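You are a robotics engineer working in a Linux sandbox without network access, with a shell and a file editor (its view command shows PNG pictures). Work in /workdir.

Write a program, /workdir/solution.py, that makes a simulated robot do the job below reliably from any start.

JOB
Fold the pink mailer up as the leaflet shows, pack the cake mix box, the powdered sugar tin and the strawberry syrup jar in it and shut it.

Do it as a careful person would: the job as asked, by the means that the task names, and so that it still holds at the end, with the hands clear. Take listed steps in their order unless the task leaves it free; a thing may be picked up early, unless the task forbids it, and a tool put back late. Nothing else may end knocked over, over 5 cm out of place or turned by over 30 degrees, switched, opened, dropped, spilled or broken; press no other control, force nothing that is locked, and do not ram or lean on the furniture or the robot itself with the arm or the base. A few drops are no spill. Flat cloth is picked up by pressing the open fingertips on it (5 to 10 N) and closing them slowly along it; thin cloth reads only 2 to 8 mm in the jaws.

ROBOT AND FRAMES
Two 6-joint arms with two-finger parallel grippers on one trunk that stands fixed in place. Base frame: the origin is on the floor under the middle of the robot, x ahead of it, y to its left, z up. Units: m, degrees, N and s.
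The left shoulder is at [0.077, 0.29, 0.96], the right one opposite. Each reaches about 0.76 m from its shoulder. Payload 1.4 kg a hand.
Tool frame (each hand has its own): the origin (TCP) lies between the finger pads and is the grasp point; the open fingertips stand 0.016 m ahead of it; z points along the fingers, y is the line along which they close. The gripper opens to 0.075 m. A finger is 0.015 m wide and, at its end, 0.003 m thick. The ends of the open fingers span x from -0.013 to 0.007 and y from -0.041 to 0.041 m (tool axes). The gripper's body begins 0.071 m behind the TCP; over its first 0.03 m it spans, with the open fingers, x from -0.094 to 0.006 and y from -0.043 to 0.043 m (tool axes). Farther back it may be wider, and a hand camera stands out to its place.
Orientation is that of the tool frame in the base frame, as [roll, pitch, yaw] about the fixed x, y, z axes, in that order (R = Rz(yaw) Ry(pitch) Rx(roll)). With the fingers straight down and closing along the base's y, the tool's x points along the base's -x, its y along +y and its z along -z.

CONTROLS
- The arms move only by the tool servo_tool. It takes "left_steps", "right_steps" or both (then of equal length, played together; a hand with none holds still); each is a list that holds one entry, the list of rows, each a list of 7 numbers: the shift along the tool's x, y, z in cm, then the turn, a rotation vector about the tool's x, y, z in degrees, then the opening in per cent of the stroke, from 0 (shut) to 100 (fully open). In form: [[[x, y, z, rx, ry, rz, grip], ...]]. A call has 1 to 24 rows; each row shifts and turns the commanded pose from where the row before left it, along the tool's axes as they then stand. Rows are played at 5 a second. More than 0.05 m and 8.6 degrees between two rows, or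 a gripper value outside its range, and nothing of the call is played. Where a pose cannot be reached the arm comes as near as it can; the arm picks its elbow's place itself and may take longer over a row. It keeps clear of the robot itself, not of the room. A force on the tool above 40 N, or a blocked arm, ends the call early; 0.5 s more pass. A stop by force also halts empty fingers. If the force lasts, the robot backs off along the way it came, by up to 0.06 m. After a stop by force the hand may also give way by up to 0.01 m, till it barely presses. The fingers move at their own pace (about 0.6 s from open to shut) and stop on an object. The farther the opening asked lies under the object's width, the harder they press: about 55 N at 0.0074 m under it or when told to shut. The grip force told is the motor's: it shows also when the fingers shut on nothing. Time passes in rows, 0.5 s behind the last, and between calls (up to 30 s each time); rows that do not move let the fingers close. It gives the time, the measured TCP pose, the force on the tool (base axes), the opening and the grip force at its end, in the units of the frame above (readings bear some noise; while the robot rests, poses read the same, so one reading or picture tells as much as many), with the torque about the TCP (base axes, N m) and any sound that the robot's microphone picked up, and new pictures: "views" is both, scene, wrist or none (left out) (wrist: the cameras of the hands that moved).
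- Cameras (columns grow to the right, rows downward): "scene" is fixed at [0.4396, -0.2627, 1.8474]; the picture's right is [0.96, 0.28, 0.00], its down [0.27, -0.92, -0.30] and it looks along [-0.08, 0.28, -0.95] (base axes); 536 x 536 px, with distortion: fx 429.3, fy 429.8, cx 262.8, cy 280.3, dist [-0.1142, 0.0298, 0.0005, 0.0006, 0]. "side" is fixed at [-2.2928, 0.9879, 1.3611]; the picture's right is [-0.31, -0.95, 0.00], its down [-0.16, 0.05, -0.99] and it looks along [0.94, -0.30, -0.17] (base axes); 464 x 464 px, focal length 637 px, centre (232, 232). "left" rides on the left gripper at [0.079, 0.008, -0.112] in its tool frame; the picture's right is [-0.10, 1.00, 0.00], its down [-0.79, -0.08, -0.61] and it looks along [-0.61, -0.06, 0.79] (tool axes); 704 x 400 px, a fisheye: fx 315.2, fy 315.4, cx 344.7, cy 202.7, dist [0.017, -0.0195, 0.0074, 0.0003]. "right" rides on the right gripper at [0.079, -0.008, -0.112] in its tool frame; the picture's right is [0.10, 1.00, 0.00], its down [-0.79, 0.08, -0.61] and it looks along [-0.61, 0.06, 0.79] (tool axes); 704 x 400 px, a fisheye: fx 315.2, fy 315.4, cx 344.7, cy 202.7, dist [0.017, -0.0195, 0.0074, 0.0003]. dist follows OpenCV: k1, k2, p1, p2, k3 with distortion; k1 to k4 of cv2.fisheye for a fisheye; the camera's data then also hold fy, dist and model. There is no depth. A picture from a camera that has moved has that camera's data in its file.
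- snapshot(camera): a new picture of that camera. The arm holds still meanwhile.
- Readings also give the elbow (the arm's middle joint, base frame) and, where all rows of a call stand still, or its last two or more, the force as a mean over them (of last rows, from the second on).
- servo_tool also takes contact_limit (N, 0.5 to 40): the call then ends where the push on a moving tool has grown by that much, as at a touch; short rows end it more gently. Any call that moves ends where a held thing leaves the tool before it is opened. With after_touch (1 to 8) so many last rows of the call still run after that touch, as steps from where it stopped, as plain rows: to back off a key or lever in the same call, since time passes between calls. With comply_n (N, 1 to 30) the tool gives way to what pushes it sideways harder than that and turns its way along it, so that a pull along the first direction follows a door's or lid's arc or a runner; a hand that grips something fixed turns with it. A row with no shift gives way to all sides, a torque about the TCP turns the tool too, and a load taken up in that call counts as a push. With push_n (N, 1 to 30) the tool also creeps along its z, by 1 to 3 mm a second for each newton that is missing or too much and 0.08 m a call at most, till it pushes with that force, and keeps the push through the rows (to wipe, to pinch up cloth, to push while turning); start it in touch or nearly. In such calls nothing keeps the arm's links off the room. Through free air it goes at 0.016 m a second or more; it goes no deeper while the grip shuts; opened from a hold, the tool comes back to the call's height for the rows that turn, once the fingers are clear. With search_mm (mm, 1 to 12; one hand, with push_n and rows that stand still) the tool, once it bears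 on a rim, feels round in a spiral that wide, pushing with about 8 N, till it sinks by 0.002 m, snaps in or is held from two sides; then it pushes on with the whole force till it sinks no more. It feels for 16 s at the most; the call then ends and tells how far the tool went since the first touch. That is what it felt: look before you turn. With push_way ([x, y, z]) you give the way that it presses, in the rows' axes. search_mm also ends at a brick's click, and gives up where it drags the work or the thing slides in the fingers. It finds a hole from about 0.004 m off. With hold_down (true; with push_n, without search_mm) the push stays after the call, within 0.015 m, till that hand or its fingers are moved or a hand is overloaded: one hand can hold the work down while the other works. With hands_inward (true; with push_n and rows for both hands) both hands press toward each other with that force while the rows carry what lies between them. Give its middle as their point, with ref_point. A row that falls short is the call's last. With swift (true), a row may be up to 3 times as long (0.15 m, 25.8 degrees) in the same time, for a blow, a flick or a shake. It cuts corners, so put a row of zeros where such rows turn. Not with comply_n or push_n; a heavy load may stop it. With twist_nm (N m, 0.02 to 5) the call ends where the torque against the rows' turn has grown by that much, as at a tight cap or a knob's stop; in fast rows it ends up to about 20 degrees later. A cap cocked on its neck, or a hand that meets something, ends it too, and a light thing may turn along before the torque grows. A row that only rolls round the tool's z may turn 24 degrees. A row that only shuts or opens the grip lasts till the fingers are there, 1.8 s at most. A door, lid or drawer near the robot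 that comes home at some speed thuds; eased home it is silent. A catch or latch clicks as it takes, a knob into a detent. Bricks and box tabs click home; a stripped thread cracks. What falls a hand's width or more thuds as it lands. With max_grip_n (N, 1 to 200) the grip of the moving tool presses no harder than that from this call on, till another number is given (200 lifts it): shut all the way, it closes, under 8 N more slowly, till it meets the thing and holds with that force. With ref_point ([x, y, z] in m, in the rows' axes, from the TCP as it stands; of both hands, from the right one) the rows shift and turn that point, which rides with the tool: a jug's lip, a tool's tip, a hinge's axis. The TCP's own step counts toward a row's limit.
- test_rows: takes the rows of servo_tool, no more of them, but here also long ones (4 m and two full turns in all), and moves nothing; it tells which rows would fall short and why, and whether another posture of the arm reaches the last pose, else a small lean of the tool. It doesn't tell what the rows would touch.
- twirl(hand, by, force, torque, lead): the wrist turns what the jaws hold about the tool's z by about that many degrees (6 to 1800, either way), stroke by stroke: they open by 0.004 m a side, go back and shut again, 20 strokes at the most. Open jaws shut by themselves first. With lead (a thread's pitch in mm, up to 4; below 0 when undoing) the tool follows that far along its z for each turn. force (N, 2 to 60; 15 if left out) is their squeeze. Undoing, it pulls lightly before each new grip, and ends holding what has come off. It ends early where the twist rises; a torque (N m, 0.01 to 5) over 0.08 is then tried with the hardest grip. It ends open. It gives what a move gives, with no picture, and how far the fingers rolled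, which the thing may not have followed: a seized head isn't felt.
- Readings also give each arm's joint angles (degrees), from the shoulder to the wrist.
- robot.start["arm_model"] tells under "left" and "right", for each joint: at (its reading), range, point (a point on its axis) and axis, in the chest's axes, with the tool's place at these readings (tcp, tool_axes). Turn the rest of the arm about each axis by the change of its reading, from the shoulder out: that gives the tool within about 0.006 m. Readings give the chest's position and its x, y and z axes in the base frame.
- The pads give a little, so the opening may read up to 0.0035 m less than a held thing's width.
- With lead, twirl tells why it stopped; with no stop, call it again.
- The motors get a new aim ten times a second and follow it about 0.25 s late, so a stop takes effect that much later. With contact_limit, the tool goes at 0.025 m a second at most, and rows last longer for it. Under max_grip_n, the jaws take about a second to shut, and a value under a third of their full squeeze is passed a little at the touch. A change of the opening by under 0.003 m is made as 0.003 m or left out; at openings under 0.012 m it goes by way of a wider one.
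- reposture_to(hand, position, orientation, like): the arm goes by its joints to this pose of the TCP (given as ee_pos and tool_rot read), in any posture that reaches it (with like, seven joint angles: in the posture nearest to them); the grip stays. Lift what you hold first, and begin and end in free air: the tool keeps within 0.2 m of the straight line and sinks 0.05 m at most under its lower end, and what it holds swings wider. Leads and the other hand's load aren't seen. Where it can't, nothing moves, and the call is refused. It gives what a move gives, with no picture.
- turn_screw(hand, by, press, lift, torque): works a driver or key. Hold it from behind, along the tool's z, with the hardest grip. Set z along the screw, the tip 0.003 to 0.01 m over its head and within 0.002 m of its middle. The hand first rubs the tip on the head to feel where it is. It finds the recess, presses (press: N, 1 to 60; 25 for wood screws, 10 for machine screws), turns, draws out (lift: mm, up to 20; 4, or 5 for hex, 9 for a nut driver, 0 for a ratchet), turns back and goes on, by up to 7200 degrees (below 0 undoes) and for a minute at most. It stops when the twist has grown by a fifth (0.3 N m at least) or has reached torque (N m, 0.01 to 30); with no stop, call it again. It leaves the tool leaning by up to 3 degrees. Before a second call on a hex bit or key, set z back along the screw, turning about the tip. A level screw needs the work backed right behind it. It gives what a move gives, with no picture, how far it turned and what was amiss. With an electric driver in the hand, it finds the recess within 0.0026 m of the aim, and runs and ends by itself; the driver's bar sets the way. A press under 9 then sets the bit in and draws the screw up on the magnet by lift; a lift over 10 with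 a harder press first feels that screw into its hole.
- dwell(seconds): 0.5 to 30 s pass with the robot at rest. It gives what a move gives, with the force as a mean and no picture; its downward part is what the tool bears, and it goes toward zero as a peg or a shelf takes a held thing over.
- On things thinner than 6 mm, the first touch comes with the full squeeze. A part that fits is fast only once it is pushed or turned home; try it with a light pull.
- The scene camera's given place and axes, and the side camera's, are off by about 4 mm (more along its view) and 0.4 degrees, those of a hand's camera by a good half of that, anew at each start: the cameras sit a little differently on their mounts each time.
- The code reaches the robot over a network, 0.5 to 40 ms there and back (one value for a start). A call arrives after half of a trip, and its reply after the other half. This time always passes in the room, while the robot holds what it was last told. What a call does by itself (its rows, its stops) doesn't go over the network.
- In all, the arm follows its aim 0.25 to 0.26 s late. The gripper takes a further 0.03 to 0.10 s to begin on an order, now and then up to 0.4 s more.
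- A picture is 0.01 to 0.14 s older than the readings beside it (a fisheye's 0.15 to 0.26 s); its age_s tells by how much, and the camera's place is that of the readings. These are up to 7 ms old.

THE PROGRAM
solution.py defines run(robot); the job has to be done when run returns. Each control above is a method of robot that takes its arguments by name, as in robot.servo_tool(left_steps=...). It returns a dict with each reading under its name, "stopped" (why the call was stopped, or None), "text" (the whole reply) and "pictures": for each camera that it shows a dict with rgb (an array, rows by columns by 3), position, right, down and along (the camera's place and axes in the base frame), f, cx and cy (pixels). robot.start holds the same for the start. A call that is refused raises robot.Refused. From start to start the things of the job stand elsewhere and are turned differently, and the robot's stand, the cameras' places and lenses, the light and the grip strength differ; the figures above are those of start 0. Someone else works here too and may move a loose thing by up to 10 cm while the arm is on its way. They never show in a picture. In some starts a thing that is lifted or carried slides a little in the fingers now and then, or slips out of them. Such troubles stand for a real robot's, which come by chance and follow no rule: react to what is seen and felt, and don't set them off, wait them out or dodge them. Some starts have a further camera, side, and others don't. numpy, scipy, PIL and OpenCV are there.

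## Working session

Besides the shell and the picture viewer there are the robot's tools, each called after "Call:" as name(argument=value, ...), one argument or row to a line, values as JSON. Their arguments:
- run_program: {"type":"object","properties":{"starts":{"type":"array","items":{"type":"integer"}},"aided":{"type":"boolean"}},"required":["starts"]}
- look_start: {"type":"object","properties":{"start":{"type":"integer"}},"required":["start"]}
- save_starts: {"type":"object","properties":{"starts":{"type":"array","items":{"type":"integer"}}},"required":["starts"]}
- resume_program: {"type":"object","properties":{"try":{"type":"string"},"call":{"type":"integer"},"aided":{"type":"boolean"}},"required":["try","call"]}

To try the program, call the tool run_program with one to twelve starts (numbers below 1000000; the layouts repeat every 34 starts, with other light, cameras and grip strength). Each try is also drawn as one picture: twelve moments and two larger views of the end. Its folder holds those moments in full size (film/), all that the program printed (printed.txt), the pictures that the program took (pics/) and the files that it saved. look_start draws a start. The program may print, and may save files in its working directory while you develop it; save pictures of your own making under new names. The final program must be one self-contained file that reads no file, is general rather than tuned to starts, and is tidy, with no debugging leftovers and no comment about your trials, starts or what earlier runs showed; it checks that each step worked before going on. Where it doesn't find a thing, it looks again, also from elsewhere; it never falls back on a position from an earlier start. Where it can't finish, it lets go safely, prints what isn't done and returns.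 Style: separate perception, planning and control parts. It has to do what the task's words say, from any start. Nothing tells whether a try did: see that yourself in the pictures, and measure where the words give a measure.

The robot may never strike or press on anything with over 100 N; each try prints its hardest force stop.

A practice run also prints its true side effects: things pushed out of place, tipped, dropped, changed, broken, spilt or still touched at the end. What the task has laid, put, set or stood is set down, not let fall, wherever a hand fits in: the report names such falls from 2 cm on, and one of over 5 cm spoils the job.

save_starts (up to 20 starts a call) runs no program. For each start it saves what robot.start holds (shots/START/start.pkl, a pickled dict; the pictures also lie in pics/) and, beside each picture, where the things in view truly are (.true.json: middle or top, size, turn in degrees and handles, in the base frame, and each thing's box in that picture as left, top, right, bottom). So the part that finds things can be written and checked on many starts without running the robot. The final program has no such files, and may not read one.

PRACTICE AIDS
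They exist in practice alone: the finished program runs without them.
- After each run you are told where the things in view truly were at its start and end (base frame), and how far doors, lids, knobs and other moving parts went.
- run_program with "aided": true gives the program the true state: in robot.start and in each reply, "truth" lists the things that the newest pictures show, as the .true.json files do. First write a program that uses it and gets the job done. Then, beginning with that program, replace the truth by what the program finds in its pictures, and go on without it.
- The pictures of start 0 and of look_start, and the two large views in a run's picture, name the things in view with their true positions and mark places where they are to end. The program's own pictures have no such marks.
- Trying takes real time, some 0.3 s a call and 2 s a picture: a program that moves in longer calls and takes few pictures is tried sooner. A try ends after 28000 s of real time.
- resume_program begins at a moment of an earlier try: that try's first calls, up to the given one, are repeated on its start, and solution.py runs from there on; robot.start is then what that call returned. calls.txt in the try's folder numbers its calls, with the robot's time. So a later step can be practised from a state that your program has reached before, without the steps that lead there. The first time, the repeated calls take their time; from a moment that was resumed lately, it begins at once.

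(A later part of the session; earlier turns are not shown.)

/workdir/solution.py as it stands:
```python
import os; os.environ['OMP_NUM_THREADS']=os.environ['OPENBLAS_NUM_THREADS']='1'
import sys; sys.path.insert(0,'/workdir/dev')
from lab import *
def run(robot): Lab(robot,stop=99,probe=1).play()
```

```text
truly, parts that move: pink mailer back wall turns from 90 (shut) to 0 (open) degrees: -0 at the start, -0.1 to 92 on the way, 36.9 at the end; pink mailer right front ear turns from 90 (shut) to 0 (open) degrees: -0 at the start, -36.5 to 172 on the way, 91.6 at the end; pink mailer front wall turns from 90 (shut) to 0 (open) degrees: 0 at the start, 0 to 151.9 on the way, 87.8 at the end; pink mailer left outer wall turns from 90 (shut) to 0 (open) degrees: 0 at the start, -0.1 to 1.5 on the way, 0.3 at the end; pink mailer right outer wall turns from 90 (shut) to 0 (open) degrees: 0 at the start, 0 to 90.4 on the way, 50.6 at the end; pink mailer left back ear turns from 90 (shut) to 0 (open) degrees: 0 at the start, 0 to 162.8 on the way, 83.1 at the end; pink mailer right back ear turns from 90 (shut) to 0 (open) degrees: 0 at the start, 0 to 167.1 on the way, 89.2 at the end; pink mailer lid turns from 90 (shut) to 0 (open) degrees: 0 at the start, -0.5 to 0 on the way, -0.3 at the end

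start 321: the program ran to its end; ended at 920 s after 907 calls; force stops 0; side effects: none; picture: runs/106_start321/film.png
truly, at the start (base frame, m): pink mailer middle [0.286, -0.096, 0.741], turned -125.0 degrees; cake mix box middle [0.467, -0.642, 0.766], turned -139.0 degrees; pink mailer inside top [0.29, -0.098, 0.743], turned -125.0 degrees; powdered sugar tin middle [0.424, -0.562, 0.766], turned -154.0 degrees; strawberry syrup jar middle [0.349, -0.515, 0.773], turned -142.0 degrees; pink mailer left front ear middle [0.28, 0.073, 0.741], turned to -0.0 degrees (shut 90.0, open 0.0); pink mailer front wall middle [0.202, -0.037, 0.741], turned to 0.0 degrees (shut 90.0, open 0.0); pink mailer left outer wall middle [0.369, 0.023, 0.741], turned to 0.0 degrees (shut 90.0, open 0.0); pink mailer left wall top middle [0.392, 0.056, 0.741], turned to 0.0 degrees (shut 90.0, open 0.0); pink mailer left inner wall middle [0.414, 0.088, 0.741], turned to 0.0 degrees (shut 90.0, open 0.0); pink mailer left back ear middle [0.447, -0.043, 0.741], turned to 0.0 degrees (shut 90.0, open 0.0); pink mailer back wall middle [0.371, -0.155, 0.741], turned to -0.0 degrees (shut 90.0, open 0.0); small goods board middle [0.415, -0.575, 0.746], turned -142.0 degrees; pink mailer right front ear middle [0.126, -0.148, 0.741], turned to -0.0 degrees (shut 90.0, open 0.0); pink mailer right outer wall middle [0.203, -0.215, 0.741], turned to 0.0 degrees (shut 90.0, open 0.0); pink mailer right back ear middle [0.293, -0.265, 0.741], turned to 0.0 degrees (shut 90.0, open 0.0)
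truly, at the end (base frame, m): pink mailer middle [0.373, -0.141, 0.741], turned -85.0 degrees; cake mix box middle [0.371, -0.104, 0.757], turned -175.0 degrees; pink mailer inside top [0.377, -0.14, 0.743], turned -85.0 degrees; powdered sugar tin middle [0.411, -0.166, 0.757], turned -23.0 degrees; pink mailer right wall top middle [0.382, -0.245, 0.815], turned to 80.3 degrees (shut 90.0, open 0.0); pink mailer right outer wall middle [0.382, -0.249, 0.778], turned to 89.7 degrees (shut 90.0, open 0.0); pink mailer right lid wing middle [0.381, -0.236, 0.785], turned to 92.6 degrees (shut 90.0, open 0.0); pink mailer right inner wall middle [0.381, -0.242, 0.78], turned to 99.0 degrees (shut 90.0, open 0.0); pink mailer right back ear middle [0.417, -0.242, 0.776], turned to 89.6 degrees (shut 90.0, open 0.0); pink mailer lid middle [0.373, -0.141, 0.812], turned to 91.0 degrees (shut 90.0, open 0.0); pink mailer front wall middle [0.306, -0.146, 0.778], turned to 89.3 degrees (shut 90.0, open 0.0); pink mailer tuck flap middle [0.309, -0.146, 0.777], turned to 88.7 degrees (shut 90.0, open 0.0); small goods board middle [0.415, -0.575, 0.746], turned -142.0 degrees; dish towel middle [0.531, 0.448, 0.769], its own corners [[0.631, 0.373, 0.741], [0.493, 0.446, 0.741], [0.379, 0.434, 0.747], [0.629, 0.44, 0.786]], 16% lying open; pink mailer back wall middle [0.438, -0.135, 0.778], turned to 91.0 degrees (shut 90.0, open 0.0); pink mailer left wall top middle [0.364, -0.036, 0.815], turned to 79.7 degrees (shut 90.0, open 0.0)
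truly, parts that move: pink mailer left front ear turns from 90 (shut) to 0 (open) degrees: -0 at the start, -54.6 to 172 on the way, 89.6 at the end; pink mailer front wall turns from 90 (shut) to 0 (open) degrees: 0 at the start, 0 to 156.3 on the way, 89.3 at the end; pink mailer left outer wall turns from 90 (shut) to 0 (open) degrees: 0 at the start, -0.1 to 90.4 on the way, 89.7 at the end; pink mailer left wall top turns from 90 (shut) to 0 (open) degrees: 0 at the start, -0.1 to 94.7 on the way, 79.7 at the end; pink mailer left inner wall turns from 90 (shut) to 0 (open) degrees: 0 at the start, 0 to 109.7 on the way, 99.7 at the end; pink mailer left back ear turns from 90 (shut) to 0 (open) degrees: 0 at the start, 0 to 165.9 on the way, 89.6 at the end; pink mailer back wall turns from 90 (shut) to 0 (open) degrees: -0 at the start, -0.1 to 92 on the way, 91 at the end; pink mailer right front ear turns from 90 (shut) to 0 (open) degrees: -0 at the start, -54.6 to 171.6 on the way, 89.6 at the end

start 324: the program ran to its end; ended at 924 s after 937 calls; force stops 0; side effects: none; picture: runs/106_start324/film.png
truly, at the start (base frame, m): pink mailer middle [0.355, 0.195, 0.741], turned -121.0 degrees; cake mix box middle [0.533, -0.245, 0.766], turned -105.0 degrees; pink mailer inside top [0.358, 0.193, 0.743], turned -121.0 degrees; powdered sugar tin middle [0.452, -0.203, 0.766], turned -120.0 degrees; strawberry syrup jar middle [0.364, -0.205, 0.773], turned -108.0 degrees; pink mailer right outer wall middle [0.281, 0.07, 0.741], turned to 0.0 degrees (shut 90.0, open 0.0); pink mailer right wall top middle [0.261, 0.036, 0.741], turned to 0.0 degrees (shut 90.0, open 0.0); pink mailer right back ear middle [0.374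, 0.027, 0.741], turned to 0.0 degrees (shut 90.0, open 0.0); pink mailer right inner wall middle [0.241, 0.002, 0.741], turned to 0.0 degrees (shut 90.0, open 0.0); pink mailer right front ear middle [0.198, 0.13, 0.741], turned to -0.0 degrees (shut 90.0, open 0.0); pink mailer back wall middle [0.444, 0.142, 0.741], turned to -0.0 degrees (shut 90.0, open 0.0); pink mailer front wall middle [0.266, 0.247, 0.741], turned to 0.0 degrees (shut 90.0, open 0.0); small goods board middle [0.452, -0.219, 0.746], turned -108.0 degrees; pink mailer right lid wing middle [0.468, -0.017, 0.741], turned to 0.0 degrees (shut 90.0, open 0.0); pink mailer lid middle [0.531, 0.09, 0.741], turned to 0.0 degrees (shut 90.0, open 0.0); pink mailer left outer wall middle [0.429, 0.319, 0.741], turned to 0.0 degrees (shut 90.0, open 0.0)
truly, at the end (base frame, m): pink mailer middle [0.364, 0.102, 0.741], turned -87.0 degrees; cake mix box middle [0.367, 0.132, 0.757], turned -176.0 degrees; pink mailer inside top [0.368, 0.102, 0.743], turned -87.0 degrees; powdered sugar tin middle [0.396, 0.067, 0.757], turned 174.0 degrees; strawberry syrup jar middle [0.336, 0.063, 0.764], turned -173.0 degrees; pink mailer left wall top middle [0.358, 0.207, 0.814], turned to 92.4 degrees (shut 90.0, open 0.0); pink mailer left front ear middle [0.322, 0.205, 0.777], turned to 89.6 degrees (shut 90.0, open 0.0); pink mailer left outer wall middle [0.358, 0.21, 0.778], turned to 89.6 degrees (shut 90.0, open 0.0); pink mailer left lid wing middle [0.359, 0.198, 0.785], turned to 91.1 degrees (shut 90.0, open 0.0); pink mailer left inner wall middle [0.359, 0.203, 0.778], turned to 87.1 degrees (shut 90.0, open 0.0); pink mailer left back ear middle [0.394, 0.209, 0.776], turned to 89.6 degrees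 (shut 90.0, open 0.0); small goods board middle [0.452, -0.219, 0.746], turned -108.0 degrees; pink mailer lid middle [0.365, 0.102, 0.812], turned to 91.0 degrees (shut 90.0, open 0.0); pink mailer front wall middle [0.298, 0.098, 0.778], turned to 89.3 degrees (shut 90.0, open 0.0); pink mailer tuck flap middle [0.301, 0.098, 0.777], turned to 88.6 degrees (shut 90.0, open 0.0); pink mailer back wall middle [0.43, 0.106, 0.778], turned to 91.0 degrees (shut 90.0, open 0.0)
truly, parts that move: pink mailer right outer wall turns from 90 (shut) to 0 (open) degrees: 0 at the start, -0.1 to 90.4 on the way, 89.6 at the end; pink mailer right wall top turns from 90 (shut) to 0 (open) degrees: 0 at the start, -0.3 to 97.5 on the way, 92.6 at the end; pink mailer right back ear turns from 90 (shut) to 0 (open) degrees: 0 at the start, 0 to 162.9 on the way, 89.6 at the end; pink mailer right inner wall turns from 90 (shut) to 0 (open) degrees: 0 at the start, 0 to 109.8 on the way, 86.9 at the end; pink mailer right front ear turns from 90 (shut) to 0 (open) degrees: -0 at the start, -36.4 to 172 on the way, 89.6 at the end; pink mailer back wall turns from 90 (shut) to 0 (open) degrees: -0 at the start, -0 to 92 on the way, 91 at the end; pink mailer front wall turns from 90 (shut) to 0 (open) degrees: 0 at the start, 0 to 153.3 on the way, 89.3 at the end; pink mailer right lid wing turns from 90 (shut) to 0 (open) degrees: 0 at the start, 0 to 168.2 on the way, 89.2 at the end

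start 325: the program ran to its end; ended at 1065 s after 1078 calls; force stops 0; side effects: none; picture: runs/106_start325/film.png
truly, at the start (base frame, m): pink mailer middle [0.376, 0.181, 0.741], turned -23.0 degrees; cake mix box middle [0.696, -0.214, 0.766], turned 168.0 degrees; pink mailer inside top [0.378, 0.184, 0.743], turned -23.0 degrees; powdered sugar tin middle [0.733, -0.131, 0.766], turned 153.0 degrees; strawberry syrup jar middle [0.725, -0.043, 0.773], turned 165.0 degrees; pink mailer front wall middle [0.337, 0.086, 0.741], turned to 0.0 degrees (shut 90.0, open 0.0); pink mailer left front ear middle [0.212, 0.139, 0.741], turned to -0.0 degrees (shut 90.0, open 0.0); pink mailer left outer wall middle [0.243, 0.237, 0.741], turned to 0.0 degrees (shut 90.0, open 0.0); pink mailer left wall top middle [0.206, 0.252, 0.741], turned to 0.0 degrees (shut 90.0, open 0.0); pink mailer back wall middle [0.416, 0.276, 0.741], turned to -0.0 degrees (shut 90.0, open 0.0); pink mailer left inner wall middle [0.17, 0.268, 0.741], turned to 0.0 degrees (shut 90.0, open 0.0); pink mailer left back ear middle [0.291, 0.327, 0.741], turned to 0.0 degrees (shut 90.0, open 0.0); pink mailer right front ear middle [0.461, 0.035, 0.741], turned to -0.0 degrees (shut 90.0, open 0.0); pink mailer right outer wall middle [0.51, 0.125, 0.741], turned to 0.0 degrees (shut 90.0, open 0.0); pink mailer right wall top middle [0.547, 0.109, 0.741], turned to 0.0 degrees (shut 90.0, open 0.0); pink mailer right back ear middle [0.54, 0.222, 0.741], turned to 0.0 degrees (shut 90.0, open 0.0)
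truly, at the end (base frame, m): pink mailer middle [0.381, 0.129, 0.741], turned -88.0 degrees; cake mix box middle [0.386, 0.161, 0.757], turned -177.0 degrees; pink mailer inside top [0.385, 0.129, 0.743], turned -88.0 degrees; powdered sugar tin middle [0.412, 0.092, 0.757], turned 150.0 degrees; strawberry syrup jar middle [0.35, 0.091, 0.764], turned 163.0 degrees; pink mailer left wall top middle [0.377, 0.234, 0.815], turned to 90.3 degrees (shut 90.0, open 0.0); pink mailer left front ear middle [0.341, 0.233, 0.777], turned to 89.6 degrees (shut 90.0, open 0.0); pink mailer left outer wall middle [0.377, 0.238, 0.778], turned to 89.6 degrees (shut 90.0, open 0.0); pink mailer left lid wing middle [0.378, 0.225, 0.785], turned to 92.6 degrees (shut 90.0, open 0.0); pink mailer left inner wall middle [0.377, 0.231, 0.778], turned to 89.1 degrees (shut 90.0, open 0.0); pink mailer left back ear middle [0.413, 0.235, 0.776], turned to 89.6 degrees (shut 90.0, open 0.0); pink mailer lid middle [0.381, 0.129, 0.812], turned to 91.0 degrees (shut 90.0, open 0.0); pink mailer front wall middle [0.314, 0.127, 0.778], turned to 89.3 degrees (shut 90.0, open 0.0); pink mailer tuck flap middle [0.317, 0.127, 0.777], turned to 88.7 degrees (shut 90.0, open 0.0); dish towel middle [0.129, 0.692, 0.769], its own corners [[0.254, 0.71, 0.741], [0.104, 0.664, 0.741], [0.032, 0.575, 0.747], [0.205, 0.756, 0.786]], 16% lying open; pink mailer back wall middle [0.446, 0.131, 0.778], turned to 91.0 degrees (shut 90.0, open 0.0)
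truly, parts that move: pink mailer front wall turns from 90 (shut) to 0 (open) degrees: 0 at the start, 0 to 155.5 on the way, 89.3 at the end; pink mailer left front ear turns from 90 (shut) to 0 (open) degrees: -0 at the start, -50.6 to 171.6 on the way, 89.6 at the end; pink mailer left outer wall turns from 90 (shut) to 0 (open) degrees: 0 at the start, 0 to 90.3 on the way, 89.6 at the end; pink mailer left wall top turns from 90 (shut) to 0 (open) degrees: 0 at the start, -0.2 to 98.1 on the way, 90.3 at the end; pink mailer back wall turns from 90 (shut) to 0 (open) degrees: -0 at the start, -0.1 to 92 on the way, 91 at the end; pink mailer left inner wall turns from 90 (shut) to 0 (open) degrees: 0 at the start, 0 to 108.5 on the way, 89.1 at the end; pink mailer left back ear turns from 90 (shut) to 0 (open) degrees: 0 at the start, 0 to 162.6 on the way, 89.6 at the end; pink mailer right front ear turns from 90 (shut) to 0 (open) degrees: -0 at the start, -50.6 to 172 on the way, 89.6 at the end

start 326: the program ran to its end; ended at 1454 s after 1492 calls; force stops 0; side effects: none; picture: runs/106_start326/film.png
truly, at the start (base frame, m): pink mailer middle [0.35, 0.194, 0.741], turned -33.0 degrees; cake mix box middle [0.698, -0.182, 0.766], turned -167.0 degrees; pink mailer inside top [0.352, 0.198, 0.743], turned -33.0 degrees; powdered sugar tin middle [0.697, -0.091, 0.766], turned 178.0 degrees; strawberry syrup jar middle [0.653, -0.014, 0.773], turned -170.0 degrees; pink mailer front wall middle [0.293, 0.109, 0.741], turned to 0.0 degrees (shut 90.0, open 0.0); pink mailer left front ear middle [0.181, 0.184, 0.741], turned to -0.0 degrees (shut 90.0, open 0.0); pink mailer left outer wall middle [0.229, 0.274,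 0.741], turned to 0.0 degrees (shut 90.0, open 0.0); pink mailer right front ear middle [0.407, 0.035, 0.741], turned to -0.0 degrees (shut 90.0, open 0.0); pink mailer back wall middle [0.407, 0.28, 0.741], turned to -0.0 degrees (shut 90.0, open 0.0); pink mailer right outer wall middle [0.471, 0.114, 0.741], turned to 0.0 degrees (shut 90.0, open 0.0); pink mailer left wall top middle [0.196, 0.296, 0.741], turned to 0.0 degrees (shut 90.0, open 0.0); pink mailer left back ear middle [0.294, 0.354, 0.741], turned to 0.0 degrees (shut 90.0, open 0.0); pink mailer right wall top middle [0.504, 0.092, 0.741], turned to 0.0 degrees (shut 90.0, open 0.0); pink mailer left inner wall middle [0.163, 0.318, 0.741], turned to 0.0 degrees (shut 90.0, open 0.0); pink mailer right back ear middle [0.519, 0.205, 0.741], turned to 0.0 degrees (shut 90.0, open 0.0)
truly, at the end (base frame, m): pink mailer middle [0.39, 0.13, 0.741], turned -89.0 degrees; cake mix box middle [0.398, 0.159, 0.757], turned -179.0 degrees; pink mailer inside top [0.394, 0.13, 0.743], turned -89.0 degrees; powdered sugar tin middle [0.422, 0.104, 0.757], turned 110.0 degrees; strawberry syrup jar middle [0.359, 0.095, 0.764], turned 157.0 degrees; pink mailer left wall top middle [0.388, 0.235, 0.815], turned to 87.5 degrees (shut 90.0, open 0.0); pink mailer left front ear middle [0.351, 0.234, 0.777], turned to 89.6 degrees (shut 90.0, open 0.0); pink mailer left outer wall middle [0.388, 0.238, 0.778], turned to 89.6 degrees (shut 90.0, open 0.0); pink mailer left lid wing middle [0.389, 0.225, 0.785], turned to 92.7 degrees (shut 90.0, open 0.0); pink mailer left inner wall middle [0.388, 0.231, 0.779], turned to 91.9 degrees (shut 90.0, open 0.0); pink mailer left back ear middle [0.424, 0.235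, 0.776], turned to 89.6 degrees (shut 90.0, open 0.0); pink mailer lid middle [0.391, 0.13, 0.812], turned to 91.0 degrees (shut 90.0, open 0.0); pink mailer front wall middle [0.323, 0.128, 0.778], turned to 89.3 degrees (shut 90.0, open 0.0); pink mailer tuck flap middle [0.326, 0.128, 0.777], turned to 88.7 degrees (shut 90.0, open 0.0); pink mailer back wall middle [0.456, 0.131, 0.778], turned to 91.0 degrees (shut 90.0, open 0.0); pink mailer right wall top middle [0.392, 0.024, 0.814], turned to 90.8 degrees (shut 90.0, open 0.0)
truly, parts that move: pink mailer front wall turns from 90 (shut) to 0 (open) degrees: 0 at the start, 0 to 155.8 on the way, 89.3 at the end; pink mailer left front ear turns from 90 (shut) to 0 (open) degrees: -0 at the start, -46.5 to 165.4 on the way, 89.6 at the end; pink mailer left outer wall turns from 90 (shut) to 0 (open) degrees: 0 at the start, 0 to 90.3 on the way, 89.6 at the end; pink mailer right front ear turns from 90 (shut) to 0 (open) degrees: -0 at the start, -46.5 to 172 on the way, 89.6 at the end; pink mailer back wall turns from 90 (shut) to 0 (open) degrees: -0 at the start, -0 to 92 on the way, 91 at the end; pink mailer right outer wall turns from 90 (shut) to 0 (open) degrees: 0 at the start, -0.1 to 90.4 on the way, 89.6 at the end; pink mailer left wall top turns from 90 (shut) to 0 (open) degrees: 0 at the start, -0.1 to 98 on the way, 87.5 at the end; pink mailer left back ear turns from 90 (shut) to 0 (open) degrees: 0 at the start, 0 to 161.8 on the way, 89.6 at the end

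start 327: the program ran to its end; ended at 1256 s after 1214 calls; force stops 0; side effects: cake mix box was let fall 2 cm into its place; picture: runs/106_start327/film.png
truly, at the start (base frame, m): pink mailer middle [0.426, 0.128, 0.741], turned -39.0 degrees; cake mix box middle [0.564, -0.183, 0.766], turned 57.0 degrees; pink mailer inside top [0.428, 0.131, 0.743], turned -39.0 degrees; powdered sugar tin middle [0.628, -0.248, 0.766], turned 42.0 degrees; strawberry syrup jar middle [0.712, -0.273, 0.773], turned 54.0 degrees; pink mailer front wall middle [0.361, 0.049, 0.741], turned to 0.0 degrees (shut 90.0, open 0.0); pink mailer left front ear middle [0.257, 0.135, 0.741], turned to -0.0 degrees (shut 90.0, open 0.0); pink mailer left outer wall middle [0.313, 0.22, 0.741], turned to 0.0 degrees (shut 90.0, open 0.0); pink mailer left wall top middle [0.282, 0.245, 0.741], turned to 0.0 degrees (shut 90.0, open 0.0); pink mailer right front ear middle [0.467, -0.036, 0.741], turned to -0.0 degrees (shut 90.0, open 0.0); pink mailer left inner wall middle [0.252, 0.27, 0.741], turned to 0.0 degrees (shut 90.0, open 0.0); pink mailer back wall middle [0.491, 0.208, 0.741], turned to -0.0 degrees (shut 90.0, open 0.0); pink mailer right outer wall middle [0.539, 0.037, 0.741], turned to 0.0 degrees (shut 90.0, open 0.0); pink mailer left back ear middle [0.385, 0.292, 0.741], turned to 0.0 degrees (shut 90.0, open 0.0); pink mailer right wall top middle [0.569, 0.012, 0.741], turned to 0.0 degrees (shut 90.0, open 0.0); pink mailer right back ear middle [0.595, 0.122, 0.741], turned to 0.0 degrees (shut 90.0, open 0.0)
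truly, at the end (base frame, m): pink mailer middle [0.366, 0.083, 0.741], turned -89.0 degrees; cake mix box middle [0.353, 0.126, 0.757], turned 1.0 degrees; pink mailer inside top [0.37, 0.083, 0.743], turned -89.0 degrees; powdered sugar tin middle [0.403, 0.049, 0.757], turned 91.0 degrees; strawberry syrup jar middle [0.34, 0.043, 0.764], turned 84.0 degrees; pink mailer left wall top middle [0.363, 0.188, 0.814], turned to 93.4 degrees (shut 90.0, open 0.0); pink mailer left front ear middle [0.326, 0.187, 0.777], turned to 89.6 degrees (shut 90.0, open 0.0); pink mailer left lid wing middle [0.36, 0.179, 0.799], turned to 90.3 degrees (shut 90.0, open 0.0); pink mailer left outer wall middle [0.363, 0.191, 0.778], turned to 89.6 degrees (shut 90.0, open 0.0); pink mailer left inner wall middle [0.363, 0.184, 0.778], turned to 86.1 degrees (shut 90.0, open 0.0); pink mailer left back ear middle [0.399, 0.189, 0.776], turned to 89.6 degrees (shut 90.0, open 0.0); pink mailer tuck flap middle [0.303, 0.081, 0.805], turned to 98.5 degrees (shut 90.0, open 0.0); pink mailer lid middle [0.368, 0.083, 0.826], turned to 79.1 degrees (shut 90.0, open 0.0); dish towel middle [0.129, 0.692, 0.769], its own corners [[0.254, 0.71, 0.741], [0.104, 0.664, 0.741], [0.032, 0.575, 0.747], [0.205, 0.756, 0.786]], 16% lying open; pink mailer front wall middle [0.299, 0.081, 0.778], turned to 89.3 degrees (shut 90.0, open 0.0); pink mailer back wall middle [0.432, 0.084, 0.778], turned to 90.5 degrees (shut 90.0, open 0.0)
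truly, parts that move: pink mailer front wall turns from 90 (shut) to 0 (open) degrees: 0 at the start, 0 to 158.6 on the way, 89.3 at the end; pink mailer left front ear turns from 90 (shut) to 0 (open) degrees: -0 at the start, -57.3 to 167.8 on the way, 89.6 at the end; pink mailer left outer wall turns from 90 (shut) to 0 (open) degrees: 0 at the start, 0 to 90.4 on the way, 89.6 at the end; pink mailer left wall top turns from 90 (shut) to 0 (open) degrees: 0 at the start, -0.3 to 98.3 on the way, 93.4 at the end; pink mailer right front ear turns from 90 (shut) to 0 (open) degrees: -0 at the start, -57.3 to 172 on the way, 89.6 at the end; pink mailer left inner wall turns from 90 (shut) to 0 (open) degrees: 0 at the start, 0 to 107.3 on the way, 86.1 at the end; pink mailer back wall turns from 90 (shut) to 0 (open) degrees: -0 at the start, -0.1 to 92 on the way, 90.5 at the end; pink mailer right outer wall turns from 90 (shut) to 0 (open) degrees: 0 at the start, 0 to 90.4 on the way, 89.7 at the end

start 328: the program ran to its end; ended at 912 s after 916 calls; force stops 1, the hardest at 47 N; side effects: none; picture: runs/106_start328/film.png
truly, at the start (base frame, m): pink mailer middle [0.404, 0.204, 0.741], turned -93.0 degrees; cake mix box middle [0.551, -0.144, 0.766], turned 13.0 degrees; pink mailer inside top [0.408, 0.204, 0.743], turned -93.0 degrees; powdered sugar tin middle [0.552, -0.235, 0.766], turned -2.0 degrees; strawberry syrup jar middle [0.596, -0.311, 0.773], turned 10.0 degrees; pink mailer front wall middle [0.301, 0.21, 0.741], turned to 0.0 degrees (shut 90.0, open 0.0); pink mailer right front ear middle [0.295, 0.075, 0.741], turned to -0.0 degrees (shut 90.0, open 0.0); pink mailer right outer wall middle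 [0.396, 0.06, 0.741], turned to 0.0 degrees (shut 90.0, open 0.0); pink mailer back wall middle [0.507, 0.199, 0.741], turned to -0.0 degrees (shut 90.0, open 0.0); pink mailer right wall top middle [0.394, 0.02, 0.741], turned to 0.0 degrees (shut 90.0, open 0.0); pink mailer right back ear middle [0.498, 0.064, 0.741], turned to 0.0 degrees (shut 90.0, open 0.0); pink mailer right inner wall middle [0.392, -0.019, 0.741], turned to 0.0 degrees (shut 90.0, open 0.0); pink mailer left front ear middle [0.31, 0.345, 0.741], turned to -0.0 degrees (shut 90.0, open 0.0); pink mailer left outer wall middle [0.412, 0.349, 0.741], turned to 0.0 degrees (shut 90.0, open 0.0); small goods board middle [0.566, -0.227, 0.746], turned 10.0 degrees; pink mailer left back ear middle [0.513, 0.334, 0.741], turned to 0.0 degrees (shut 90.0, open 0.0)
truly, at the end (base frame, m): pink mailer middle [0.384, 0.089, 0.741], turned -87.0 degrees; cake mix box middle [0.382, 0.118, 0.757], turned 4.0 degrees; pink mailer inside top [0.388, 0.089, 0.743], turned -87.0 degrees; powdered sugar tin middle [0.415, 0.051, 0.757], turned 52.0 degrees; strawberry syrup jar middle [0.354, 0.049, 0.764], turned 65.0 degrees; pink mailer left wall top middle [0.378, 0.194, 0.815], turned to 79.4 degrees (shut 90.0, open 0.0); pink mailer left front ear middle [0.341, 0.191, 0.777], turned to 89.6 degrees (shut 90.0, open 0.0); pink mailer left outer wall middle [0.378, 0.197, 0.778], turned to 89.7 degrees (shut 90.0, open 0.0); pink mailer left lid wing middle [0.379, 0.186, 0.785], turned to 89.8 degrees (shut 90.0, open 0.0); pink mailer left inner wall middle [0.378, 0.19, 0.78], turned to 99.9 degrees (shut 90.0, open 0.0); pink mailer left back ear middle [0.413, 0.196, 0.776], turned to 89.6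 degrees (shut 90.0, open 0.0); pink mailer lid middle [0.384, 0.089, 0.812], turned to 91.0 degrees (shut 90.0, open 0.0); pink mailer front wall middle [0.317, 0.085, 0.778], turned to 89.3 degrees (shut 90.0, open 0.0); pink mailer tuck flap middle [0.32, 0.085, 0.777], turned to 88.7 degrees (shut 90.0, open 0.0); pink mailer back wall middle [0.45, 0.092, 0.778], turned to 91.0 degrees (shut 90.0, open 0.0); small goods board middle [0.566, -0.227, 0.746], turned 10.0 degrees
truly, parts that move: pink mailer front wall turns from 90 (shut) to 0 (open) degrees: 0 at the start, 0 to 153.2 on the way, 89.3 at the end; pink mailer right front ear turns from 90 (shut) to 0 (open) degrees: -0 at the start, -37.3 to 172 on the way, 89.6 at the end; pink mailer right outer wall turns from 90 (shut) to 0 (open) degrees: 0 at the start, 0 to 90.4 on the way, 89.7 at the end; pink mailer back wall turns from 90 (shut) to 0 (open) degrees: -0 at the start, -0 to 92 on the way, 91 at the end; pink mailer right wall top turns from 90 (shut) to 0 (open) degrees: 0 at the start, -1.8 to 98 on the way, 80.5 at the end; pink mailer right back ear turns from 90 (shut) to 0 (open) degrees: 0 at the start, 0 to 171.4 on the way, 89.6 at the end; pink mailer right inner wall turns from 90 (shut) to 0 (open) degrees: 0 at the start, 0 to 109.8 on the way, 98.9 at the end; pink mailer left front ear turns from 90 (shut) to 0 (open) degrees: -0 at the start, -37.3 to 172 on the way, 89.6 at the end

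start 329: the program ran to its end; ended at 1049 s after 1125 calls; force stops 0; side effects: none; picture: runs/106_start329/film.png
truly, at the start (base frame, m): pink mailer middle [0.419, 0.13, 0.741], turned -23.0 degrees; cake mix box middle [0.644, -0.18, 0.766], turned 62.0 degrees; pink mailer inside top [0.421, 0.133, 0.743], turned -23.0 degrees; powdered sugar tin middle [0.714, -0.239, 0.766], turned 47.0 degrees; strawberry syrup jar middle [0.8, -0.256, 0.773], turned 59.0 degrees; pink mailer left front ear middle [0.255, 0.089, 0.741], turned to -0.0 degrees (shut 90.0, open 0.0); pink mailer left outer wall middle [0.286, 0.186, 0.741], turned to 0.0 degrees (shut 90.0, open 0.0); pink mailer left wall top middle [0.249, 0.202, 0.741], turned to 0.0 degrees (shut 90.0, open 0.0); pink mailer front wall middle [0.379, 0.035, 0.741], turned to 0.0 degrees (shut 90.0, open 0.0); pink mailer left inner wall middle [0.213, 0.217, 0.741], turned to 0.0 degrees (shut 90.0, open 0.0); pink mailer left back ear middle [0.335, 0.276, 0.741], turned to 0.0 degrees (shut 90.0, open 0.0); pink mailer back wall middle [0.46, 0.225, 0.741], turned to -0.0 degrees (shut 90.0, open 0.0); pink mailer right front ear middle [0.504, -0.017, 0.741], turned to -0.0 degrees (shut 90.0, open 0.0); pink mailer right outer wall middle [0.553, 0.073, 0.741], turned to 0.0 degrees (shut 90.0, open 0.0); pink mailer left lid wing middle [0.385, 0.367, 0.741], turned to 0.0 degrees (shut 90.0, open 0.0); pink mailer right wall top middle [0.589, 0.057, 0.741], turned to 0.0 degrees (shut 90.0, open 0.0)
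truly, at the end (base frame, m): pink mailer middle [0.371, 0.129, 0.741], turned -88.0 degrees; cake mix box middle [0.369, 0.16, 0.757], turned 2.0 degrees; pink mailer inside top [0.375, 0.129, 0.743], turned -88.0 degrees; powdered sugar tin middle [0.403, 0.095, 0.757], turned 51.0 degrees; strawberry syrup jar middle [0.346, 0.092, 0.764], turned 41.0 degrees; pink mailer left wall top middle [0.369, 0.234, 0.814], turned to 93.2 degrees (shut 90.0, open 0.0); pink mailer left front ear middle [0.332, 0.233, 0.777], turned to 89.6 degrees (shut 90.0, open 0.0); pink mailer left outer wall middle [0.368, 0.237, 0.778], turned to 89.6 degrees (shut 90.0, open 0.0); pink mailer left lid wing middle [0.369, 0.225, 0.785], turned to 91.3 degrees (shut 90.0, open 0.0); pink mailer left inner wall middle [0.369, 0.23, 0.778], turned to 86.3 degrees (shut 90.0, open 0.0); pink mailer left back ear middle [0.404, 0.235, 0.776], turned to 89.6 degrees (shut 90.0, open 0.0); dish towel middle [0.165, 0.657, 0.769], its own corners [[0.289, 0.674, 0.741], [0.14, 0.629, 0.741], [0.067, 0.54, 0.747], [0.24, 0.721, 0.786]], 16% lying open; pink mailer lid middle [0.372, 0.129, 0.812], turned to 91.0 degrees (shut 90.0, open 0.0); pink mailer front wall middle [0.304, 0.127, 0.778], turned to 89.3 degrees (shut 90.0, open 0.0); pink mailer tuck flap middle [0.307, 0.127, 0.777], turned to 88.7 degrees (shut 90.0, open 0.0); pink mailer back wall middle [0.437, 0.13, 0.778], turned to 91.0 degrees (shut 90.0, open 0.0)
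truly, parts that move: pink mailer left front ear turns from 90 (shut) to 0 (open) degrees: -0 at the start, -58.4 to 172 on the way, 89.6 at the end; pink mailer left outer wall turns from 90 (shut) to 0 (open) degrees: 0 at the start, -0.3 to 90.4 on the way, 89.6 at the end; pink mailer left wall top turns from 90 (shut) to 0 (open) degrees: 0 at the start, -4.7 to 98.3 on the way, 93.2 at the end; pink mailer front wall turns from 90 (shut) to 0 (open) degrees: 0 at the start, 0 to 159.1 on the way, 89.3 at the end; pink mailer left inner wall turns from 90 (shut) to 0 (open) degrees: 0 at the start, 0 to 100.6 on the way, 86.3 at the end; pink mailer left back ear turns from 90 (shut) to 0 (open) degrees: 0 at the start, 0 to 162.2 on the way, 89.6 at the end; pink mailer back wall turns from 90 (shut) to 0 (open) degrees: -0 at the start, -0.4 to 92 on the way, 91 at the end; pink mailer right front ear turns from 90 (shut) to 0 (open) degrees: -0 at the start, -58.4 to 169.4 on the way, 89.6 at the end

start 330: the program ran to its end; ended at 1113 s after 1089 calls; force stops 0; side effects: none; picture: runs/106_start330/film.png
truly, at the start (base frame, m): pink mailer middle [0.32, 0.041, 0.741], turned -39.0 degrees; cake mix box middle [0.758, -0.232, 0.766], turned -103.0 degrees; pink mailer inside top [0.322, 0.044, 0.743], turned -39.0 degrees; powdered sugar tin middle [0.676, -0.193, 0.766], turned -118.0 degrees; strawberry syrup jar middle [0.588, -0.2, 0.773], turned -106.0 degrees; pink mailer right front ear middle [0.361, -0.123, 0.741], turned to -0.0 degrees (shut 90.0, open 0.0); pink mailer left outer wall middle [0.207, 0.132, 0.741], turned to 0.0 degrees (shut 90.0, open 0.0); pink mailer left wall top middle [0.176,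 0.157, 0.741], turned to 0.0 degrees (shut 90.0, open 0.0); pink mailer left front ear middle [0.151, 0.047, 0.741], turned to -0.0 degrees (shut 90.0, open 0.0); pink mailer left back ear middle [0.279, 0.205, 0.741], turned to 0.0 degrees (shut 90.0, open 0.0); pink mailer front wall middle [0.255, -0.039, 0.741], turned to 0.0 degrees (shut 90.0, open 0.0); pink mailer right wall top middle [0.463, -0.075, 0.741], turned to 0.0 degrees (shut 90.0, open 0.0); pink mailer right outer wall middle [0.432, -0.05, 0.741], turned to 0.0 degrees (shut 90.0, open 0.0); pink mailer back wall middle [0.385, 0.121, 0.741], turned to -0.0 degrees (shut 90.0, open 0.0); pink mailer right inner wall middle [0.494, -0.1, 0.741], turned to 0.0 degrees (shut 90.0, open 0.0); pink mailer left inner wall middle [0.146, 0.182, 0.741], turned to 0.0 degrees (shut 90.0, open 0.0)
truly, at the end (base frame, m): pink mailer middle [0.378, 0.091, 0.741], turned -87.0 degrees; cake mix box middle [0.376, 0.123, 0.757], turned -178.0 degrees; pink mailer inside top [0.382, 0.091, 0.743], turned -87.0 degrees; powdered sugar tin middle [0.412, 0.059, 0.757], turned -108.0 degrees; strawberry syrup jar middle [0.351, 0.053, 0.764], turned -77.0 degrees; pink mailer left wall top middle [0.373, 0.196, 0.814], turned to 92.3 degrees (shut 90.0, open 0.0); pink mailer left outer wall middle [0.373, 0.2, 0.778], turned to 89.6 degrees (shut 90.0, open 0.0); pink mailer left lid wing middle [0.374, 0.188, 0.785], turned to 90.5 degrees (shut 90.0, open 0.0); pink mailer left inner wall middle [0.373, 0.193, 0.778], turned to 87.1 degrees (shut 90.0, open 0.0); pink mailer left back ear middle [0.409, 0.198, 0.776], turned to 89.6 degrees (shut 90.0, open 0.0); dish towel middle [0.094, 0.657, 0.769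], its own corners [[0.218, 0.674, 0.741], [0.069, 0.629, 0.741], [-0.003, 0.54, 0.747], [0.17, 0.721, 0.786]], 16% lying open; pink mailer lid middle [0.378, 0.091, 0.812], turned to 90.9 degrees (shut 90.0, open 0.0); pink mailer front wall middle [0.311, 0.088, 0.778], turned to 89.3 degrees (shut 90.0, open 0.0); pink mailer tuck flap middle [0.314, 0.088, 0.777], turned to 88.8 degrees (shut 90.0, open 0.0); mailer leaflet middle [0.632, 0.444, 0.873], turned -44.0 degrees; pink mailer back wall middle [0.444, 0.094, 0.778], turned to 91.0 degrees (shut 90.0, open 0.0)
truly, parts that move: pink mailer right front ear turns from 90 (shut) to 0 (open) degrees: -0 at the start, -43.8 to 172 on the way, 89.6 at the end; pink mailer left outer wall turns from 90 (shut) to 0 (open) degrees: 0 at the start, 0 to 90.4 on the way, 89.6 at the end; pink mailer left wall top turns from 90 (shut) to 0 (open) degrees: 0 at the start, -0.3 to 98 on the way, 92.3 at the end; pink mailer left front ear turns from 90 (shut) to 0 (open) degrees: -0 at the start, -43.8 to 172 on the way, 89.6 at the end; pink mailer left back ear turns from 90 (shut) to 0 (open) degrees: 0 at the start, 0 to 164.9 on the way, 89.6 at the end; pink mailer front wall turns from 90 (shut) to 0 (open) degrees: 0 at the start, 0 to 155.1 on the way, 89.3 at the end; pink mailer right wall top turns from 90 (shut) to 0 (open) degrees: 0 at the start, -0.6 to 97.8 on the way, 80.7 at the end; pink mailer right outer wall turns from 90 (shut) to 0 (open) degrees: 0 at the start, -0.1 to 90.4 on the way, 89.7 at the end

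start 331: the program ran to its end; ended at 765 s after 741 calls; force stops 3, the hardest at 63 N; side effects: none; picture: runs/106_start331/film.png
truly, at the start (base frame, m): pink mailer middle [0.276, 0.188, 0.741], turned -11.0 degrees; cake mix box middle [0.64, -0.011, 0.766], turned -29.0 degrees; pink mailer inside top [0.277, 0.192, 0.743], turned -11.0 degrees; powdered sugar tin middle [0.579, -0.079, 0.766], turned -44.0 degrees; strawberry syrup jar middle [0.56, -0.165, 0.773], turned -32.0 degrees; pink mailer back wall middle [0.296, 0.289, 0.741], turned to -0.0 degrees (shut 90.0, open 0.0); pink mailer right outer wall middle [0.419, 0.16, 0.741], turned to 0.0 degrees (shut 90.0, open 0.0); pink mailer right back ear middle [0.428, 0.262, 0.741], turned to 0.0 degrees (shut 90.0, open 0.0); pink mailer right wall top middle [0.458, 0.153, 0.741], turned to 0.0 degrees (shut 90.0, open 0.0); pink mailer front wall middle [0.257, 0.087, 0.741], turned to 0.0 degrees (shut 90.0, open 0.0); pink mailer right front ear middle [0.389, 0.062, 0.741], turned to -0.0 degrees (shut 90.0, open 0.0); pink mailer lid middle [0.315, 0.389, 0.741], turned to 0.0 degrees (shut 90.0, open 0.0); pink mailer right inner wall middle [0.496, 0.145, 0.741], turned to 0.0 degrees (shut 90.0, open 0.0); pink mailer right lid wing middle [0.438, 0.366, 0.741], turned to 0.0 degrees (shut 90.0, open 0.0); pink mailer left back ear middle [0.163, 0.314, 0.741], turned to 0.0 degrees (shut 90.0, open 0.0); pink mailer left outer wall middle [0.134, 0.216, 0.741], turned to 0.0 degrees (shut 90.0, open 0.0)
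truly, at the end (base frame, m): pink mailer middle [0.373, 0.094, 0.742], turned -90.0 degrees; cake mix box middle [0.641, -0.019, 0.766], turned -29.0 degrees; pink mailer inside top [0.377, 0.094, 0.743], turned -90.0 degrees; powdered sugar tin middle [0.582, -0.091, 0.766], turned -46.0 degrees; strawberry syrup jar middle [0.562, -0.173, 0.773], turned -32.0 degrees; pink mailer left inner wall middle [0.371, 0.316, 0.753], turned to 18.3 degrees (shut 90.0, open 0.0); pink mailer left wall top middle [0.371, 0.279, 0.742], turned to 0.1 degrees (shut 90.0, open 0.0); pink mailer left front ear middle [0.336, 0.198, 0.777], turned to 90.9 degrees (shut 90.0, open 0.0); pink mailer left outer wall middle [0.372, 0.239, 0.742], turned to 0.3 degrees (shut 90.0, open 0.0); pink mailer left back ear middle [0.464, 0.203, 0.78], turned to 82.7 degrees (shut 90.0, open 0.0); pink mailer front wall middle [0.307, 0.093, 0.778], turned to 90.3 degrees (shut 90.0, open 0.0); pink mailer right inner wall middle [0.375, -0.128, 0.753], turned to 18.5 degrees (shut 90.0, open 0.0); mailer leaflet middle [0.59, 0.533, 0.873], turned -52.0 degrees; pink mailer right wall top middle [0.375, -0.091, 0.742], turned to 0.1 degrees (shut 90.0, open 0.0); pink mailer left lid wing middle [0.572, 0.22, 0.779], turned to 0.7 degrees (shut 90.0, open 0.0)
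truly, parts that move: pink mailer back wall turns from 90 (shut) to 0 (open) degrees: -0 at the start, -0.1 to 44.3 on the way, 16.4 at the end; pink mailer right outer wall turns from 90 (shut) to 0 (open) degrees: 0 at the start, 0 to 1.8 on the way, 0.1 at the end; pink mailer right back ear turns from 90 (shut) to 0 (open) degrees: 0 at the start, 0 to 171.5 on the way, 91.3 at the end; pink mailer right wall top turns from 90 (shut) to 0 (open) degrees: 0 at the start, -0.2 to 4.5 on the way, 0.1 at the end; pink mailer front wall turns from 90 (shut) to 0 (open) degrees: 0 at the start, 0 to 158.1 on the way, 90.3 at the end; pink mailer right front ear turns from 90 (shut) to 0 (open) degrees: -0 at the start, -54.4 to 172 on the way, 94 at the end; pink mailer lid turns from 90 (shut) to 0 (open) degrees: 0 at the start, -1.5 to 0 on the way, -1.5 at the end; pink mailer right inner wall turns from 90 (shut) to 0 (open) degrees: 0 at the start, 0 to 45.4 on the way, 18.5 at the end
```

```bash
cd /workdir; cp keep/sol_097.py solution.py; tools/sum 106
```

```text
### 106_start315
0@0 1@59 2@90 3@118 4@285 5@344 6@395 7@427 8@456 9@511 !! 517.3 row 5 (right hand): F 40 N 
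10@582 11@672 12@768 784 s: shove broke off: the board is farther off than it seemed
13@860 14@999 15@1039 16@1080 17@1212 END t=1245 M(381,59,-88.7) r.in=100 r.ri=80 r.ou=90 r.frea=90 ba=91 l.baea=90 l.ou=90 l.ri=94 l.wi=89 li=91 r.baea=90 fr=89 l.frea
### 106_start318
0@0 1@54 2@88 3@119 4@281 5@395 6@444 7@478 8@508 9@567 10@616 11@706 12@752 13@791 14@833 15@883 16@929 17@1043 END t=1052 M(377,97,-86.7) ba=91 r.ou=90 r.baea=90 fr=89 r.ri=92 r.frea=90 li=91 r.in=88 r.wi=89 l.ou=90 l.baea=90 l.frea=90 l.ri=
### 106_start319
0@0 1@60 2@193 3@221 4@319 5@390 6@442 7@474 8@502 9@559 !! 620.0 row 17 (right hand): the arm was blocked
!! 651.2 row 2 (right hand): the arm was blocked
 -661665 s: roll broke off: the hands do not reach there
 -667672 s: roll broke off: the hands do not reach there
 -673681 s: roll broke off: the hands do not reach there
 -679688 s: roll broke off: the hands do not reach there
696 s: stopped rolling a side in: the tabs of a side do not click in
Not done: rolling a side in, packing the goods, folding a wing, shutting the lid
17@700 END t=715 M(387,270,-99.3) ba=37 r.frea=92 fr=88 r.ou=51 l.baea=83 r.baea=89 l.frea=90 r.ri=4 l.in=19 r.in=75
### 106_start321
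0@0 1@54 2@107 3@135 4@212 5@263 6@320 7@352 8@383 9@449 10@500 11@595 12@626 13@661 14@700 15@752 16@802 17@911 END t=920 M(373,-141,-85.2) l.frea=90 fr=89 l.ou=90 l.ri=80 l.in=100 l.baea=90 ba=91 r.frea=90 r.ou=90 r.baea=90 r.wi=93 r.ri=80 l
### 106_start324
0@0 1@55 2@83 3@112 4@190 5@274 6@323 7@378 8@407 9@438 10@487 11@589 12@631 13@663 14@696 15@750 16@794 17@914 END t=924 M(364,102,-86.6) r.ou=90 r.ri=93 r.baea=90 r.in=87 r.frea=90 ba=91 fr=89 r.wi=89 li=91 l.ou=90 l.frea=90 l.ri=92 l.baea=
### 106_start325
0@0 1@49 2@114 3@140 4@243 5@315 6@360 7@394 8@420 9@473 10@519 11@601 12@668 13@733 14@819 15@867 16@909 17@1030 1039 s: shove broke off: the board is farther off than it seemed
END t=1065 M(381,129,-88.2) fr=89 l.frea=90 l.ou=90 l.ri=90 ba=91 l.in=89 l.baea=90 r.frea=90 r.ou=90 r.ri=80 r.baea=90 l.wi=93 li
### 106_start326
0@0 1@48 2@153 3@234 4@463 5@538 6@586 7@619 8@665 9@708 744 s: roll broke off: the side is not between the jaws
779 s: roll broke off: a hand is caught on something
!! 811.5 row 2 (right hand): the arm was blocked
10@887 11@992 12@1102 13@1166 14@1231 15@1298 16@1330 17@1446 END t=1454 M(390,130,-88.7) fr=89 l.frea=90 l.ou=90 r.frea=90 ba=91 r.ou=90 l.ri=88 l.baea=90 r.ri=91 l.in=92 r.baea=90 li=91 l.wi
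### 106_start327
0@0 1@48 2@108 3@138 4@216 5@274 6@324 7@358 8@390 9@421 10@471 11@556  -648600 s: adjust broke off: the hands do not reach there
 -652602 s: adjust broke off: the hands do not reach there
12@604 13@644 14@714 15@773 16@825 922 s: press_home broke off: the lid does not go down
979 s: press_home broke off: the lid does not go down
1041 s: press_home broke off: the lid does not go down
1093 s: press_home broke off: the lid does not go down
1134 s: press_home broke off: the lid does not go down
1174 s: press_home broke off: the lid does not go down
1233 s: press_home broke off: the lid does not go down
1245 s: stopped shutting the lid: the lid does not stay shut
Not done: shutting the lid
17@1245 END t=1256 M(366,83,-88.6) fr=89 l.frea=90 l.ou=90 l.ri=93 r.frea=90 l.in=86 ba=90 r.ou=90 l.baea=90 r.ri=81 r.baea=90 l.wi=90 li=
### 106_start328
0@0 1@51 2@80 3@109 4@195 5@266 6@314 7@346 8@376 9@407 !! 413.1 row 4 (right hand): F 47 N 
10@476 11@561 12@606 13@645 14@683 15@732 16@782 17@904 END t=912 M(384,89,-87.0) fr=89 r.frea=90 r.ou=90 ba=91 r.ri=80 r.baea=90 r.in=99 l.frea=90 l.ou=90 l.baea=90 l.ri=79 l.in=100 l.w
### 106_start329
0@0 1@51 2@119 3@150 4@256 5@328 6@379 7@410 8@442 9@472 10@523 11@604 12@674 13@714 14@818 15@873 16@901 17@1023 END t=1049 M(371,129,-88.5) l.frea=90 l.ou=90 l.ri=93 fr=89 l.in=86 l.baea=90 ba=91 r.frea=90 r.ou=90 l.wi=91 r.ri=93 li=91 r.baea
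### 106_start330
0@0 1@50 2@95 3@124 4@210 5@296 6@345 7@378 8@427 9@482 10@536    072 FAILED 072l:25/131 ba+3 l.ou-5 l.in+8 | 
11@629 12@670 13@710 14@801 15@838 16@903 17@1072 1081 s: shove broke off: the board is farther off than it seemed
END t=1113 M(378,91,-87.3) r.frea=90 l.ou=90 l.ri=92 l.frea=90 l.baea=90 fr=89 r.ri=81 r.ou=90 ba=91 r.in=99 l.in=87 l.wi=90 li=91
### 106_start331
0@0 1@53    030 FAILED 030r:71/130 031l:88/114 | 
   034 FAILED 034r:70/131 035l:87/115 | 
   038 FAILED 038r:68/126 039l:71/105 | 
   042 FAILED 042r:68/126 043l:74/106 | 
2@277 3@306 4@460 5@534 6@587 7@624 8@654 !! 726.4 row 5 (left hand): F 63 N 
!! 729.5 row 4 (left hand): F 48 N 
732 s: stopped raising the back wall: the back wall does not stand
Not done: raising the back wall, rolling a side in, packing the goods, folding a wing, shutting the lid
17@735 END t=765 M(373,94,-89.5) ba=16 r.baea=91 fr=90 r.frea=94 r.in=18 l.baea=83 l.frea=91 l.in=18
```

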